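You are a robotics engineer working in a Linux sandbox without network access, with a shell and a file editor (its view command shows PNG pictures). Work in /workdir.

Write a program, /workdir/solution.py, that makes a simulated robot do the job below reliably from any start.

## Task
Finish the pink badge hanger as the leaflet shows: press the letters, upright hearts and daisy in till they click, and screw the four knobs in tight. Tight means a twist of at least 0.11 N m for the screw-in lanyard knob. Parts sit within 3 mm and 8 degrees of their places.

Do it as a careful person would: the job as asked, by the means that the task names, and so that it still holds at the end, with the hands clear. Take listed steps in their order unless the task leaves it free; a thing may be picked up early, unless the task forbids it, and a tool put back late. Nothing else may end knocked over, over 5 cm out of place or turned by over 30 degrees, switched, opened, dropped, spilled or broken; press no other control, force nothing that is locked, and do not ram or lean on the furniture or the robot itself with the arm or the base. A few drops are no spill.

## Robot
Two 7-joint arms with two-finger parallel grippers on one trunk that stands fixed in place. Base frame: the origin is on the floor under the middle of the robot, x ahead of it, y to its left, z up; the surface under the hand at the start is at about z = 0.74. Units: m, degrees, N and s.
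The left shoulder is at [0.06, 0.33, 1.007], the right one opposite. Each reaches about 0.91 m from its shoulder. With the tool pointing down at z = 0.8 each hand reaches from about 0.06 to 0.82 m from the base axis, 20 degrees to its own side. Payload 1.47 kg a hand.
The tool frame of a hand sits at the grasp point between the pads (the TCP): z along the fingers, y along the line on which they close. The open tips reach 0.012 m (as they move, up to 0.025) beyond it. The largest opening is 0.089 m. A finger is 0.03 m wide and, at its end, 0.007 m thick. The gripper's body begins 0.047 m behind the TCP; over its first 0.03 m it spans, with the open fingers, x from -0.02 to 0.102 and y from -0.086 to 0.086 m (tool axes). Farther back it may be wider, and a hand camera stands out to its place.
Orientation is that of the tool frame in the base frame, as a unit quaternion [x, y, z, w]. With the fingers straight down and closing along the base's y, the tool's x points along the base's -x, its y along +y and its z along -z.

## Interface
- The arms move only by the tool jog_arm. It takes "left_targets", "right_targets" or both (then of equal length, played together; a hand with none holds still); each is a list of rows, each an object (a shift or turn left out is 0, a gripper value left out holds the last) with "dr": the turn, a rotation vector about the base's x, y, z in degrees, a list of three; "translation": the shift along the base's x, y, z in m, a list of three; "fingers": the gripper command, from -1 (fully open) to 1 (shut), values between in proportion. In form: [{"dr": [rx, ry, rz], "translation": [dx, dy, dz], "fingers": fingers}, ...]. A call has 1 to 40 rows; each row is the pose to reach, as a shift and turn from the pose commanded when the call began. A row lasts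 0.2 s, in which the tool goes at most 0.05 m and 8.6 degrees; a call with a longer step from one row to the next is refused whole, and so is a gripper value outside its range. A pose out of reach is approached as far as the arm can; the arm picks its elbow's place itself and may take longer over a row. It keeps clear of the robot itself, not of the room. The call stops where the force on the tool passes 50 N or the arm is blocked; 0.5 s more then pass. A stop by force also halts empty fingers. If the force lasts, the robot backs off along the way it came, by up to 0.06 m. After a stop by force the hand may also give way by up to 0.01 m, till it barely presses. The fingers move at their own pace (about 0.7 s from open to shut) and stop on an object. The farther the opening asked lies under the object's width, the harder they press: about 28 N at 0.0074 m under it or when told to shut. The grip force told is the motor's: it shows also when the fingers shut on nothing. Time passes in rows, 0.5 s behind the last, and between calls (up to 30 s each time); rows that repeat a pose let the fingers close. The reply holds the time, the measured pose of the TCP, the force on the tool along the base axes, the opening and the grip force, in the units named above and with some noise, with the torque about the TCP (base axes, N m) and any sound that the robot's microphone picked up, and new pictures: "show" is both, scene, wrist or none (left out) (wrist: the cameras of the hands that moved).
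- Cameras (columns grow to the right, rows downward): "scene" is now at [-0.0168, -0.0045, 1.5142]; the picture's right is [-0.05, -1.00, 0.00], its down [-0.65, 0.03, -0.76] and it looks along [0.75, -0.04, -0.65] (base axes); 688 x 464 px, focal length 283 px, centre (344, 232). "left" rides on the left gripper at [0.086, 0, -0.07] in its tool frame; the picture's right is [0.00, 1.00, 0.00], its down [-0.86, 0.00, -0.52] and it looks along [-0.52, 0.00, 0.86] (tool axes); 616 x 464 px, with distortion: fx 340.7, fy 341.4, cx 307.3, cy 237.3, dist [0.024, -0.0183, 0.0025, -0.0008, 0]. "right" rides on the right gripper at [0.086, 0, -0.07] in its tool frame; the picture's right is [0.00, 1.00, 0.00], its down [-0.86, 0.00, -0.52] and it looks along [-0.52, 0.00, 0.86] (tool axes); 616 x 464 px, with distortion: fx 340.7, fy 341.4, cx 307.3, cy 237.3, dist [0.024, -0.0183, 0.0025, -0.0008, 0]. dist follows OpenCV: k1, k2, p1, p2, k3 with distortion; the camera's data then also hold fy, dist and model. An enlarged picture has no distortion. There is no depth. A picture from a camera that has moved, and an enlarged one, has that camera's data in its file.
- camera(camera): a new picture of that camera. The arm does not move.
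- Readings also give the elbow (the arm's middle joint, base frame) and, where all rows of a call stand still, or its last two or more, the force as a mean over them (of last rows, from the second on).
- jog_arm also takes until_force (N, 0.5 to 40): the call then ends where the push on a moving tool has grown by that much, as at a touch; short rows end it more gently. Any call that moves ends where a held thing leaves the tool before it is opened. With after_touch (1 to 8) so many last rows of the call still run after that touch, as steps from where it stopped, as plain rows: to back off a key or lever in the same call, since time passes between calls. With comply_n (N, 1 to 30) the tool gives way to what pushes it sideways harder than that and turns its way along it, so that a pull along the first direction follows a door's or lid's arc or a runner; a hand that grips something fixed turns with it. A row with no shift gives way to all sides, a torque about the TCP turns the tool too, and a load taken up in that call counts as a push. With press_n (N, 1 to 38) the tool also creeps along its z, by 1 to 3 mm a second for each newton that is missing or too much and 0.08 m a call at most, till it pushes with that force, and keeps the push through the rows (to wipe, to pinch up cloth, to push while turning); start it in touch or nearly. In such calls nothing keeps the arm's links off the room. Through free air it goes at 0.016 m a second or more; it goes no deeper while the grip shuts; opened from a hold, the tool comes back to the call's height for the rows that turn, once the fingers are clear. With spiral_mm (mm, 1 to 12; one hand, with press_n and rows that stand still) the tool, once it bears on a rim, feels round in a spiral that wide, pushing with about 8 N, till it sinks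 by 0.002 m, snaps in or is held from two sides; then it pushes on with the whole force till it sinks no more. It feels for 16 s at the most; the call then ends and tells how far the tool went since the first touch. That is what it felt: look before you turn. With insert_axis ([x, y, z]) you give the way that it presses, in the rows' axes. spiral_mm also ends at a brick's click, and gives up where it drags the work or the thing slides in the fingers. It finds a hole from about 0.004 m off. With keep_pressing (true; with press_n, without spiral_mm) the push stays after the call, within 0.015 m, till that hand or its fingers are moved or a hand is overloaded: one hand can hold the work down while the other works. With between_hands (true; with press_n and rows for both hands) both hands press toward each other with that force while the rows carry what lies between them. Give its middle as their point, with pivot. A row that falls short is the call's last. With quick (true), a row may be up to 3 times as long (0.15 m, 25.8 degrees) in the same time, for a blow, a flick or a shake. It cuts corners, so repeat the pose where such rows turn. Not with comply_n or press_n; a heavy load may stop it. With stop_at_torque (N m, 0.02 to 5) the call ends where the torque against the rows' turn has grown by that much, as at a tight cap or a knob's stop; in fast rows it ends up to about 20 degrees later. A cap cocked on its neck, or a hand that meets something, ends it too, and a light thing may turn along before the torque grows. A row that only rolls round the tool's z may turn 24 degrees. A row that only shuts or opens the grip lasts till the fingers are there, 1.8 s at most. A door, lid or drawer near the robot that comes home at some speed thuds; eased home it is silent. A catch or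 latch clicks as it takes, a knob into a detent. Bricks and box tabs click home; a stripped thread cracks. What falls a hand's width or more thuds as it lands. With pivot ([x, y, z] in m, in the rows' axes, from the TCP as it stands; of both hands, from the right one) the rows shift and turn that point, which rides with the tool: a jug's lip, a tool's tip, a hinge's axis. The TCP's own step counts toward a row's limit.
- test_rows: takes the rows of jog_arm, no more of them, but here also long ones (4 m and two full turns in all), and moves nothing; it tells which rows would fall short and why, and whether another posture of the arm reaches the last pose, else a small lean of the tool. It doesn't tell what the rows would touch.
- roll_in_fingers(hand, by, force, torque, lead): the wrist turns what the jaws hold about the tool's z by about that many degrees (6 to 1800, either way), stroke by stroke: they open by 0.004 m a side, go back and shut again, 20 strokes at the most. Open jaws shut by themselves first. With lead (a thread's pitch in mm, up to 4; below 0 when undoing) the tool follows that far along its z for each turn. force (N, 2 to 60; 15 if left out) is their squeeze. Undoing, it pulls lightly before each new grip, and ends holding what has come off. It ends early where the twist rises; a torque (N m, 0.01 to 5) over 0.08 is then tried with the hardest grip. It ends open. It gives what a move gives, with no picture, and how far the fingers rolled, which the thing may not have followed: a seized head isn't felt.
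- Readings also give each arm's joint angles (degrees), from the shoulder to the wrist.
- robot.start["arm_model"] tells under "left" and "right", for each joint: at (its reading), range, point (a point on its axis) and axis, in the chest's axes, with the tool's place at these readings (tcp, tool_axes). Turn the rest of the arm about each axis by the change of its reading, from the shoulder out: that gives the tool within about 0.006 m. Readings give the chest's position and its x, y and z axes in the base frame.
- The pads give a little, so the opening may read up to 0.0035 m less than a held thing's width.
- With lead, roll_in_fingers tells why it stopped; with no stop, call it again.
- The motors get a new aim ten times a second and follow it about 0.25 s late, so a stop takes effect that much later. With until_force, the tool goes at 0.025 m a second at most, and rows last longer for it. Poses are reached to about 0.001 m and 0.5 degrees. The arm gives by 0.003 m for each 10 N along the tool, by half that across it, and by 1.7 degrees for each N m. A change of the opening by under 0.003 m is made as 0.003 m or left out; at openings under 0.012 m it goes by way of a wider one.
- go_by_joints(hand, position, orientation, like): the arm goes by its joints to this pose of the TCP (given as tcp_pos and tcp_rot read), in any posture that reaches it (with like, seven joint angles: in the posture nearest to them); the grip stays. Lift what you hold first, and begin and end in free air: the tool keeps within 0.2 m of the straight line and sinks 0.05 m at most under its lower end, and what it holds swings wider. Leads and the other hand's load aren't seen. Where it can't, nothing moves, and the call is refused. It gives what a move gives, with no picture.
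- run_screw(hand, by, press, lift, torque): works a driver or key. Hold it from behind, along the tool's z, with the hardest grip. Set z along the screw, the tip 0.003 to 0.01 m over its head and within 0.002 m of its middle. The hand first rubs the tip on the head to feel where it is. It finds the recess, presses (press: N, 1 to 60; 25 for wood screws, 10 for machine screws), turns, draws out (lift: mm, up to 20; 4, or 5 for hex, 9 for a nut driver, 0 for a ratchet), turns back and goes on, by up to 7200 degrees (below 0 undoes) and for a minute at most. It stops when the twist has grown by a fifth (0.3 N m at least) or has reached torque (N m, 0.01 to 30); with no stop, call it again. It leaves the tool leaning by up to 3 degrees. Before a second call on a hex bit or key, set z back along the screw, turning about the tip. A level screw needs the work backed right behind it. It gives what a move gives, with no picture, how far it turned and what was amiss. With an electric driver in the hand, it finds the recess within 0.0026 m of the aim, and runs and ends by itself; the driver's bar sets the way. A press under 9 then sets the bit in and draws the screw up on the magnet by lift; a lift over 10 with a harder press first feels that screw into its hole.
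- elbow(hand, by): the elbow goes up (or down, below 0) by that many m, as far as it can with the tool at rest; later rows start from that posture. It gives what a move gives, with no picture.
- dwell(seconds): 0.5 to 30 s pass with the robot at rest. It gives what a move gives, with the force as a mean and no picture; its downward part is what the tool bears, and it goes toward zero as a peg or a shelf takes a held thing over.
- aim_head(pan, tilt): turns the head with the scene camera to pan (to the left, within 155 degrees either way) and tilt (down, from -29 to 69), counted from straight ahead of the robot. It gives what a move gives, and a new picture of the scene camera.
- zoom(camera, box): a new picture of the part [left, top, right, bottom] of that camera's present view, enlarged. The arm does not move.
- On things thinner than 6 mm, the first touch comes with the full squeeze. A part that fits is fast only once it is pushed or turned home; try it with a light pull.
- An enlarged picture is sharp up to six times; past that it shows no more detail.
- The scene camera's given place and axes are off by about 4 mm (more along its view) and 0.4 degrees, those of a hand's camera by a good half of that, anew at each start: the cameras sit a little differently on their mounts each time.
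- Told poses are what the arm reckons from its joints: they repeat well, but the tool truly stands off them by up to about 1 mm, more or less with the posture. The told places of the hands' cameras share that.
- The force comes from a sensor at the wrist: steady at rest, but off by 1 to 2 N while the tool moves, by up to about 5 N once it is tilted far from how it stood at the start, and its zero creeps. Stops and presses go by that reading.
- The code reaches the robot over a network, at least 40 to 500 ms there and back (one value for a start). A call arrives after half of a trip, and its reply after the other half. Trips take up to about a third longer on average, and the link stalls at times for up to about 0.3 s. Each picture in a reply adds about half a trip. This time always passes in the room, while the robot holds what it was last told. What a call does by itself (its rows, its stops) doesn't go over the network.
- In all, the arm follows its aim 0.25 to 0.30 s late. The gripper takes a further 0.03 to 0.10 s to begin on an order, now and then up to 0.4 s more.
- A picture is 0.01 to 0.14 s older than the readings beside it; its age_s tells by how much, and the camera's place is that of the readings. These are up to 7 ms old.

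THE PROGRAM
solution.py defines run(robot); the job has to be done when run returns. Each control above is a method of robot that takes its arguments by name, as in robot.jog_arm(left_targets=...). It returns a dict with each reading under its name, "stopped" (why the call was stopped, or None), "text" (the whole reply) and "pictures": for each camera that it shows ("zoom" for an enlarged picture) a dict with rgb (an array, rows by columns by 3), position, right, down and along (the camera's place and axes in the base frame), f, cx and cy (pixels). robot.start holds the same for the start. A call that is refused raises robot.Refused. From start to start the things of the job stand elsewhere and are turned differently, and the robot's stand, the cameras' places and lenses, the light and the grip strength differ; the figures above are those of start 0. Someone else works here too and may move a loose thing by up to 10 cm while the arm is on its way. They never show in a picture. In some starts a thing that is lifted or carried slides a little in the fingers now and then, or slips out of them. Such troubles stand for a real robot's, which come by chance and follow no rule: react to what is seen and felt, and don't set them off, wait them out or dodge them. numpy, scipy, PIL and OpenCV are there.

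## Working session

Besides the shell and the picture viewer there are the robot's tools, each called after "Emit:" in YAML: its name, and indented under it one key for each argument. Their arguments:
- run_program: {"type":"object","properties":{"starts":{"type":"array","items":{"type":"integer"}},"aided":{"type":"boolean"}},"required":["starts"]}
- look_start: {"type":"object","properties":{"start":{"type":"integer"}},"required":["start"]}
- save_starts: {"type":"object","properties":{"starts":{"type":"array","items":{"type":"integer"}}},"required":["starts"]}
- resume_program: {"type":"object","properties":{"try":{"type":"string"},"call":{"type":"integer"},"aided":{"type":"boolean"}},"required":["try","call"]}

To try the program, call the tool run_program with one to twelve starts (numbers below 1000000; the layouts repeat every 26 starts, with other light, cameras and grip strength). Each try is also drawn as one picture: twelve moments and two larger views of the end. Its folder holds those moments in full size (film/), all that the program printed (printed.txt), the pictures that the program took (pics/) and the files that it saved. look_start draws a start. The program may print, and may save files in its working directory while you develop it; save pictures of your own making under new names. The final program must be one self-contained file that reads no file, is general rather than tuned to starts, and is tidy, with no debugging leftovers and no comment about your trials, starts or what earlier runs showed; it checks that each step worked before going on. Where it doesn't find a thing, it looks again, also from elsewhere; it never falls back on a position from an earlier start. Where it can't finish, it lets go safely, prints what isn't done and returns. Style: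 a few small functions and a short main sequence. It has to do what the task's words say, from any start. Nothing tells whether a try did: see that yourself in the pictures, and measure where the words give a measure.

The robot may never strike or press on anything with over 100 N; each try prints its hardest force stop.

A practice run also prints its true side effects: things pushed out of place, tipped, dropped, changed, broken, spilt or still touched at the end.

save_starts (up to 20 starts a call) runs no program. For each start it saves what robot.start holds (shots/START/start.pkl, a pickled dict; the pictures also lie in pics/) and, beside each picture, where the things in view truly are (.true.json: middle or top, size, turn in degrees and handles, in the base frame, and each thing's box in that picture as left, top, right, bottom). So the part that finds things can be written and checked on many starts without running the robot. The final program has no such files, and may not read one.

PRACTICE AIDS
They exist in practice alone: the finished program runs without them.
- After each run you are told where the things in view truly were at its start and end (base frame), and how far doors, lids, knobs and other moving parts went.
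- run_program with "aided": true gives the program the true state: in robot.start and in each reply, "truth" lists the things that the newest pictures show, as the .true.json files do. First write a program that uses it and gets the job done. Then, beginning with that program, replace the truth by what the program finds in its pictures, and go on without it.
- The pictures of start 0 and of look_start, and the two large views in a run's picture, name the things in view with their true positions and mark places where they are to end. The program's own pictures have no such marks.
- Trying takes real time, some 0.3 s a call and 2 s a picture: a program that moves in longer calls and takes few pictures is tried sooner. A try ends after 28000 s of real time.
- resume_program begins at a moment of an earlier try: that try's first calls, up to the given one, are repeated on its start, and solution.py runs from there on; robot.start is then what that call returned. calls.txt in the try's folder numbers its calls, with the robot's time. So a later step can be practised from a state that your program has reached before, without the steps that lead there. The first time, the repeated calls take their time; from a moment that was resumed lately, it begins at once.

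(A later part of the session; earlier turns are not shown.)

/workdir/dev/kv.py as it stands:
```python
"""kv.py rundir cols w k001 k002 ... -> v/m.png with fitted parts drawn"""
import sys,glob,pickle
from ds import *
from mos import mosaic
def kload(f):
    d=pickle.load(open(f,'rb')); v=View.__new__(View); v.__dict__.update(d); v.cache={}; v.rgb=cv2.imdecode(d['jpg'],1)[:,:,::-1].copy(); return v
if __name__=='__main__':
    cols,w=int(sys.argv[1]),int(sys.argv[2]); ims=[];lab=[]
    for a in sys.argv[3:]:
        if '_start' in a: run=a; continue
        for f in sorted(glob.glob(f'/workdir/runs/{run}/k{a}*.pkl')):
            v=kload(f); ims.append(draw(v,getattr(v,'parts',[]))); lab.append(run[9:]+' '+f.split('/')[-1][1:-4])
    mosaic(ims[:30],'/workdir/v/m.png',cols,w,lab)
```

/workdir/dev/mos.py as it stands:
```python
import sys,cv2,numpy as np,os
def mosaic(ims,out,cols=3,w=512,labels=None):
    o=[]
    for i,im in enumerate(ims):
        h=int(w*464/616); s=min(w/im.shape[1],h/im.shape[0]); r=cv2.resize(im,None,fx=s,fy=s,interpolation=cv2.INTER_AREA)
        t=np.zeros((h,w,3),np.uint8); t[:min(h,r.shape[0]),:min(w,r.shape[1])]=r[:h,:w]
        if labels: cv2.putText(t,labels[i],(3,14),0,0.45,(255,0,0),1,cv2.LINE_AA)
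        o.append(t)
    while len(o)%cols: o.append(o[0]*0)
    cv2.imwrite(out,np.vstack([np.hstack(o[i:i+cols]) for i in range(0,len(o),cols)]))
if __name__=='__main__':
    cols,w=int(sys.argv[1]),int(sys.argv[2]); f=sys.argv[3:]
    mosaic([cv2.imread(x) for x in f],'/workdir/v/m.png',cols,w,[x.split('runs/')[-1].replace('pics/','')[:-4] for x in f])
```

```bash
cd /workdir; grep -B6 -A14 "k248" runs/015_start36/log.txt | cut -c1-140; grep -B8 -A3 "didn't come up" runs/015_start{36,40}/log.txt | grep -v "best stop" | cut -c15-150; cd dev;  python kv.py 4 400 015_start36 247 248 249 250 251
```

```text
[1156 2479s] MOVE knob right to place pick z [-0.17  0.79 -0.59] put z [ 0.43 -0.25 -0.87] w 25.00
[1162 2491s]   see knob right share 0.87 moved [ 1.82 -1.84 -0.96] [-1.1  -0.13  0.12] k246
[1165 2497s]   shut -0.30 [-3.4, -0.8, 2.8] off [0.24 0.21 0.26]
[1166 2499s]   held 0.71 shift [-0.39  0.38  1.06] turn [-0.18  0.12 -0.22] k247
[1167 2501s] refused go_by_joints it found no way there; nothing moved [ -70.89  -22.18  106.33  127.12  -11.96   35.8  -102.  ] [  -6.9   5
[1168 2503s] refused go_by_joints it found no way there; nothing moved [ -70.89  -22.18  106.33  127.12  -11.96   35.8  -102.  ] [ -38.    1
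[1172 2511s]   held 0.29 shift [ 0.28 -0.49  0.16] turn [ 0.6   3.99 -0.63] k248
[1172 2511s]   holes shown 3 k249
[1174 2515s]   holes [ 1.04 -0.84 -0.31] touch [-0.24 -0.31 10.52]
[1175 2532s]   spiral [-1.34 -1.11  6.32] None
[1177 2536s]   see knob right share 0.24 moved [ 0.03  4.43 14.98] [ 38.1  -50.89   0.37] k250
[1177 2536s]   seat? [ 0.6  -1.05  6.17] lean 1.15 twist -0.17
[1180 2541s]   see knob right share 0.14 moved [ 0.97 -0.45  0.6 ] [-1.55 -0.01 -0.02] k251
[1180 2541s]   seat? [ 0.6  -1.05  6.17] lean 1.15 twist -0.17
[1183 2547s]   knob gripped 0.00 [-0.8, -1.3, 0.6]
[1183 2547s] TROUBLE the knob isn't in its place
[1187 2554s] inspect knob right [ 0.52 -0.09  0.8 ] k252 [0.89 0.98 1.17]
[1189 2556s]   found knob merit -42.69 rival 0 share 0.18 [501.25 -89.26 807.48] tilt 22.48 k253
[1193 2567s] inspect knob right [ 0.29 -0.13  0.76] k256 [-0.59  0.9 ]
[1195 2570s]   found knob merit 78.25 rival 29.39 share 0.69 [ 293.47 -116.87  748.34] tilt 84.76 k257
[1197 2574s]   found knob merit 75.26 rival 0 share 0.74 [ 293.31 -117.16  752.27] tilt 82.48 k258
36/log.txt-[141 301s]   seat? [-0.88  0.45  1.3 ] lean 0.65 twist -0.09
36/log.txt-[147 312s]   fingertips at [-0.1  -0.13 -0.71] left
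36/log.txt-[148 316s]   pressed 24 [-0.6, 0.4, 23.3] snap
36/log.txt-[150 320s] === DONE B
36/log.txt-[150 320s] MOVE A right to place pick z [ 0.02 -0.31 -0.95] put z [-0.17  0.3  -0.94] w 56.11
36/log.txt-[157 336s]   see A right share 0.73 moved [ 0.18  0.65 -0.02] [-0.06  0.56 -0.3 ] k047
36/log.txt-[160 342s]   shut 0.09 [0.5, -0.8, -0.8] off [-0.12  0.04 -0.4 ]
36/log.txt:[163 347s] TROUBLE the A didn't come up
36/log.txt-[167 354s] inspect letter right [ 0.74 -0.56  0.77] k048 [-0.62  0.51  0.68]
36/log.txt-[169 357s]   found A merit 94.41 rival 45.33 share 0.87 [ 741.42 -557.89  766.66] tilt 5.51 k049
36/log.txt-[171 362s]   found A merit 98.36 rival 80.68 share 0.78 [ 741.19 -557.98  766.13] tilt 6.62 k050

36/log.txt-[669 1422s]   held 0.81 shift [-0.38 -0.12  0.05] turn [1.48 0.7  0.05] k147
36/log.txt-[681 1443s] inspect heart left [ 0.35 -0.    0.75] k148 [-0.74  0.95]
36/log.txt-[683 1446s]   found heart merit 43.80 rival 39.83 share 0.82 [338.54  -1.28 746.06] tilt 91.91 k149
36/log.txt-[685 1449s]   found heart merit 44.92 rival 20.62 share 0.71 [338.5   -1.36 749.89] tilt 90.04 k150
36/log.txt-[685 1449s] MOVE heart left to table pick z [-0.   -0.02 -1.  ] put z [-0.71 -0.   -0.71] w 26.02
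36/log.txt-[690 1464s]   see heart left share 0.81 moved [ 0.24 -0.03 -0.05] [0.53 0.15 0.19] k151
36/log.txt-[693 1471s]   shut -0.52 [0.2, 0.4, -0.5] off [-0.29 -0.38  0.45]
36/log.txt:[696 1477s] TROUBLE the heart didn't come up
36/log.txt-[701 1484s] inspect heart left [ 0.34 -0.    0.75] k152 [-0.65  1.14  1.24]
36/log.txt-[703 1487s]   found heart merit 53.65 rival 43.79 share 0.83 [338.72 -20.74 746.14] tilt 92.11 k153
36/log.txt-[705 1490s]   found heart merit 40.56 rival 25.56 share 0.69 [338.52 -20.97 749.42] tilt 90.00 k154

40/log.txt-[308 765s]   seat? [-1.41 -0.39  0.72] lean 0.52 twist -0.21
40/log.txt-[314 778s]   fingertips at [ 0.54 -0.16 -0.06] right
40/log.txt-[315 782s]   pressed 24 [-0.8, -0.9, 23.4] snap
40/log.txt-[317 785s] === DONE S
40/log.txt-[317 785s] MOVE heart left to table pick z [-0.18 -0.37 -0.91] put z [-0.65 -0.38 -0.65] w 28.55
40/log.txt-[324 808s]   see heart left share 0.67 moved [-0.   -0.46 -0.72] [ 0.33  0.13 -0.18] k080
40/log.txt-[327 815s]   shut -0.95 [0.1, -0.9, 1.1] off [0.78 0.05 0.23]
40/log.txt:[330 820s] TROUBLE the heart didn't come up
40/log.txt-[336 830s] inspect heart left [0.62 0.34 0.75] k081 [-0.82  1.29  1.55]
40/log.txt-[338 833s]   found heart merit 46.41 rival 45.92 share 0.84 [617.65 335.81 744.23] tilt 91.96 k082
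40/log.txt-[341 839s]   found heart merit 18.26 rival 7.76 share 0.66 [617.41 335.12 749.35] tilt 92.28 k083
```

View /workdir/v/m.png

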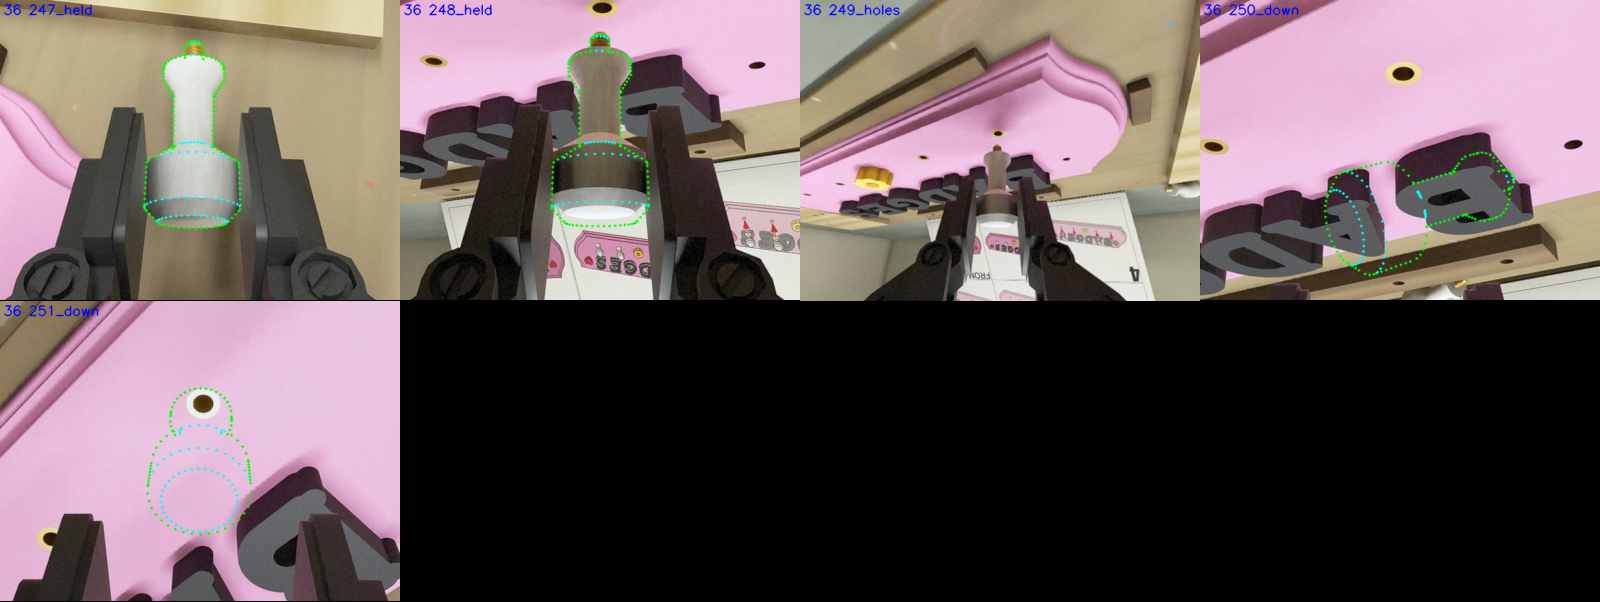

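```bash
cd /workdir && wc -l src/*.py && cat build.sh && cat src/1_head.py src/3_shapes.py
```

```text
   60 src/1_head.py
   55 src/2_outlines.py
  181 src/3_shapes.py
  218 src/4_vision.py
  127 src/5_arm.py
  154 src/6_plan.py
  156 src/7_rig.py
   88 src/8_board.py
   41 src/9_survey.py
  167 src/9a_job.py
  236 src/9b_hands.py
  101 src/9c_main.py
 1584 total
#!/bin/bash
# no flag: dev/sol.py ; -s: dev build as solution.py ; -f: final build (dev lines stripped)
cd /workdir; export LC_ALL=C
cat src/[0-9]*.py > dev/sol.py
[ "$1" = "-s" ] && cp dev/sol.py solution.py
[ "$1" = "-f" ] && grep -v '# dev$' dev/sol.py > solution.py
exit 0
"""Finishes the badge hanger: presses in the letters, hearts and daisy, then screws in the four knobs.

Each part is found with the cameras by fitting its shape to the picture's edges. A grip is planned that lets it go
straight into its holes; where there is none, it is set down in a better pose and taken anew.
Poses are 4 x 4 matrices, lengths are in metres and angles in radians unless said otherwise.
"""
from collections import namedtuple
from contextlib import suppress
from functools import lru_cache, partial
from itertools import islice
from types import SimpleNamespace

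import sys; sys.path.insert(0, '/workdir/dev')  # dev
from devlog import trace, note, keep, dump  # dev
import cv2
import numpy as np
from numpy.linalg import inv, norm
from scipy import ndimage, sparse
from scipy.optimize import least_squares
from scipy.spatial import ConvexHull, KDTree
from scipy.spatial.transform import Rotation

cv2.setNumThreads(1)
MM = 0.001
DEG = np.pi / 180
UP = np.array([0.0, 0.0, 1.0])
NOTHING = np.zeros((0, 3))
RANDOM = np.random.default_rng(0)

# The kit, in mm. The board's frame lies in the middle of the plaque's face: x to the letters' tops, y left, z up.
LETTERS = ("B", "A", "D", "G", "E", "S")
THICKNESS, PEG_LENGTH, THREAD_START, THREAD_PITCH = 13.6 * MM, 8.7 * MM, 6 * MM, 1 * MM
TIGHT = 0.17  # N m: safely over the 0.11 that is asked for
MOST_TRIES = 16
PEG_PROFILE = [(0, -8.7), (1.9, -8.7), (3, -7.2), (3, 0)]
STUD_PROFILE = [(0, -8.5), (2, -8.5), (2.8, -7.5), (2.8, 0)]
KNOB_PROFILE = [(0, 0), (9, 0), (9, 3.3), (5.9, 8.5), (5.5, 24.5), (12.5, 29.3), (12.5, 40.5), (9, 44), (0, 44)]
PEG_OFFSET = {"B": (12, 0), "A": (0, 11.2), "D": (12, 0), "G": (20, 0), "E": (12, 0), "S": (20, 0)}
PLACES = [("B", 28.5, 140.4), ("A", 20.5, 76.45), ("D", 28.5, 39.45), ("G", 28.5, -25.5), ("E", 28.5, -64.5),
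          ("S", 28.5, -127.5), ("heart", 28.5, 172), ("heart", 28.5, -172), ("daisy", -35.5, 0),
          ("knob", -35.5, 140), ("knob", -35.5, 65), ("knob", -35.5, -65), ("knob", -35.5, -140)]
# The work board's blocks as (x from, x to, y from, y to, top), each mirrored to the other side.
BLOCKS = [(-115, 205, 0, 400, -19), (78, 90, 0, 156, -11), (-90, -78, 0, 156, -11), (-20, 20, 226, 238, -11),
          (-65, 165, 255, 395, -7.7), (130, 161, 0, 130, -7.5),
          (-77, 77, 0, 190, 0), (-62, 62, 0, 197, 0), (-49, 49, 0, 209, 0), (-38, 38, 0, 218, 0), (-24, 24, 0, 225, 0)]
TABLE, WALL, LEFT_END, DECK = -28, -610, 605, 58  # no part stands as high as the deck
LEAFLET = (239, -197, 227, 263, 0.567)  # its foot's x, y from, y to, its height and how it leans back
PLAQUE_HEIGHT = 0.74 - TABLE * MM


class Trouble(Exception):
    """A step didn't work out."""


class NoGrip(Trouble):
    """The fingers can't get at a part."""


class Lost(Trouble):
    """A part isn't where it was thought to be."""


# ---------------------------------------------------------------- poses and shapes

def unit(v):
    return v / np.maximum(norm(v, axis=-1, keepdims=True), 1e-12)


def pose(R=np.eye(3), p=np.zeros(3)):
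    T = np.zeros(np.broadcast_shapes(np.shape(R)[:-2], np.shape(p)[:-1]) + (4, 4))
    T[..., :3, :3], T[..., :3, 3], T[..., 3, 3] = R, p, 1
    return T


def apply(T, points):
    return points @ np.swapaxes(T[..., :3, :3], -1, -2) + T[..., None, :3, 3]


def shifted(T, by):
    return pose(T[..., :3, :3], T[..., :3, 3] + by)


def turn(axis, angle):
    """Rotations about axis 0, 1 or 2, for an angle or an array of them."""
    i, j = (axis + 1) % 3, (axis + 2) % 3
    R = np.zeros(np.shape(angle) + (3, 3))
    R[..., axis, axis] = 1
    R[..., i, i] = R[..., j, j] = np.cos(angle)
    R[..., j, i] = np.sin(angle)
    R[..., i, j] = -R[..., j, i]
    return R


def facing(direction):
    """A rotation whose z runs along the direction."""
    x, y, z = np.moveaxis(unit(direction), -1, 0)
    return turn(2, np.arctan2(y, x)) @ turn(1, np.arccos(z))


def rotvec(R):
    return Rotation.from_matrix(R[..., :3, :3]).as_rotvec()


def grid(*axes):
    """All combinations of the axes' values, one to a row."""
    return np.stack(np.meshgrid(*axes, indexing="ij"), -1).reshape(-1, len(axes))


def face_rings(kind):
    if kind == "daisy":
        arc = np.linspace(-73, 73, 8)[:-1] * DEG
        petal = np.c_[10.7 + 5.3 * np.cos(arc), 5.3 * np.sin(arc)] * MM
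        return [np.vstack([petal @ turn(2, k * 45 * DEG)[:2, :2].T for k in range(8)])]
    return [np.array([p.split(",") for p in ring.split()], float) * 0.1 * MM for ring in OUTLINES[kind].split("|")]


def prism_edges(ring, step=1.2 * MM):
    """Rows of (point, tangent, both faces' normals, length) along the edges of an extruded ring."""
    ring = np.c_[ring, np.zeros(len(ring))]
    side = np.roll(ring, -1, 0) - ring
    tangent = unit(side)
    normal = np.cross(tangent, UP)
    arc = np.r_[0, np.cumsum(norm(side, axis=1))]
    at = np.arange(step / 2, arc[-1], step)
    i = np.searchsorted(arc, at) - 1
    rim, up = ring[i] + tangent[i] * (at - arc[i])[:, None], np.tile(UP, (len(i), 1))
    rows = [np.c_[rim + z * UP, tangent[i], sign * up, normal[i], np.full(len(i), step)]
            for z, sign in ((0, -1), (THICKNESS, 1))]
    for z in (np.arange(8) + 0.5) * THICKNESS / 8:
        rows.append(np.c_[ring + z * UP, 0 * ring + UP, np.roll(normal, 1, 0), normal, np.full(len(ring), THICKNESS / 8)])
    return np.vstack(rows)


def lathe_edges(profile, centre, count):
    """The same for a profile of (radius, height) that is turned about z."""
    corners = np.array([(r, 0, z) for r, z in profile]) * MM
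    side = np.diff(corners, axis=0)
    normal = np.cross([0, 1, 0], unit(side))
    rows = [np.r_[corners[i], 0, 1, 0, normal[i - 1], normal[i], 2 * np.pi * corners[i, 0] / count]
            for i in range(1, len(side))]
    half = turn(2, np.pi / count)
    for start, along, n in zip(corners, side, normal):
        pieces = int(np.ceil(norm(along) / (1.5 * MM))) if along[2] else 0
        rows += [np.r_[start + along * (k + 0.5) / pieces, unit(along), n @ half, half @ n, norm(along) / pieces]
                 for k in range(pieces)]
    rows = np.array(rows)
    spun = np.einsum("kij,nvj->knvi", turn(2, np.arange(count) * 2 * np.pi / count), rows[:, :12].reshape(-1, 4, 3))
    spun[:, :, 0] += centre
    return np.c_[spun.reshape(-1, 12), np.tile(rows[:, 12], count)]


def peg_centres(kind):
    offset = np.r_[PEG_OFFSET.get(kind, (0, 0)), 0] * MM
    return np.unique([offset, -offset], axis=0)


class Shape:
    """A part's edges and solid. The origin is where its pegs leave the body; z points away from them."""
    CELL = 0.5 * MM
    MARCH = np.r_[np.arange(1, 8, 1.0), np.arange(8, 50, 3.0)] * MM

    def __init__(self, kind):
        self.kind, self.pegs = kind, peg_centres(kind)
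        self.family = "letter" if kind in LETTERS else kind
        self.symmetry = {"S": 2, "daisy": 8, "knob": 360}.get(kind, 1)
        self.twins = pose(turn(2, np.linspace(0, 2 * np.pi, min(self.symmetry, 24), endpoint=False)))
        self.rings = [] if kind == "knob" else face_rings(kind)
        body = np.vstack([prism_edges(ring) for ring in self.rings] or [lathe_edges(KNOB_PROFILE, 0, 36)])
        profile = STUD_PROFILE if kind == "knob" else PEG_PROFILE
        edges = np.vstack([body] + [lathe_edges(profile, peg, 16) for peg in self.pegs])
        self.points, self.tangent, self.left, self.right = np.split(edges[:, :12], 4, axis=1)
        self.length, self.is_body = edges[:, 12], np.arange(len(edges)) < len(body)
        self.sharp = np.sum(self.left * self.right, 1) < np.cos(35 * DEG)
        self.centre = (body[:, :3].min(0) + body[:, :3].max(0)) / 2
        self.corner = self.points.min(0) - 2 * MM
        self.solid = self.voxels(profile)
        self.surface = self.points[np.unique(np.round(self.points / (2.5 * MM)), axis=0, return_index=True)[1]]

    def voxels(self, peg_profile):
        x, y, z = (np.arange(a, b + 2 * MM, self.CELL) for a, b in zip(self.corner, self.points.max(0)))

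        def turned(profile, centre):
            radius, height = np.array(profile).T * MM
            return np.hypot(x[:, None, None] - centre[0], y[:, None] - centre[1]) < np.interp(z, height, radius, 0, 0)

        if self.rings:
            face = np.zeros((len(x), len(y)), np.uint8)
            cv2.fillPoly(face, [np.int32((r - self.corner[:2])[:, ::-1] / self.CELL * 16) for r in self.rings], 1, 8, 4)
            solid = (face[:, :, None] > 0) & (z >= 0) & (z <= THICKNESS)
        else:
            solid = turned(KNOB_PROFILE, (0, 0))
        for peg in self.pegs:
            solid |= turned(peg_profile, peg)
        return ndimage.binary_erosion(solid)

    def holds(self, points):
        index = ((points - self.corner) / self.CELL + 0.5).astype(np.intp)
        return self.solid.ravel()[np.ravel_multi_index(np.moveaxis(index, -1, 0), self.solid.shape, mode="clip")]

    def seen_edges(self, eye):
        """The edge points that show from the eye, and for each whether it borders on the background."""
        ray = unit(eye - self.points)
        a, b = np.einsum("ij,ij->i", self.left, ray), np.einsum("ij,ij->i", self.right, ray)
        rim = a * b < 0
        i = np.flatnonzero(rim | (self.sharp & (np.minimum(a, b) > 0.12)))
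        i = i[~self.holds(self.points[i, None] + ray[i, None] * self.MARCH[:, None]).any(1)]
        return i, rim[i] & ~self.holds(self.points[i, None] - ray[i, None] * self.MARCH[::2, None]).any(1)


shape_of = lru_cache(None)(Shape)
Part = namedtuple("Part", "shape pose")


def middle(part):
    return apply(part.pose, part.shape.centre[None])[0]


def outline(part):
    return apply(part.pose, part.shape.surface)


def twist(M):
    """How far a rotation turns about z."""
    return np.arctan2(M[1, 0] - M[0, 1], M[0, 0] + M[1, 1])


def turn_between(shape, A, B):
    """The angle between two orientations of the shape, its symmetry left aside."""
    M, step = A[:3, :3].T @ B[:3, :3], 2 * np.pi / shape.symmetry
    return np.hypot(np.arccos(np.clip(M[2, 2], -1, 1)), (twist(M) + step / 2) % step - step / 2)


def aligned(part, like):
    """The same part, its pose turned by the shape's symmetry so as to be most like the other pose."""
    step = 2 * np.pi / part.shape.symmetry
    return Part(part.shape, part.pose @ pose(turn(2, step * np.round(twist(inv(part.pose) @ like) / step))))


def differs(part, other, shift, angle):
    return (part.shape is not other.shape or norm(middle(part) - middle(other)) > shift
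            or turn_between(part.shape, part.pose, other.pose) > angle)
```

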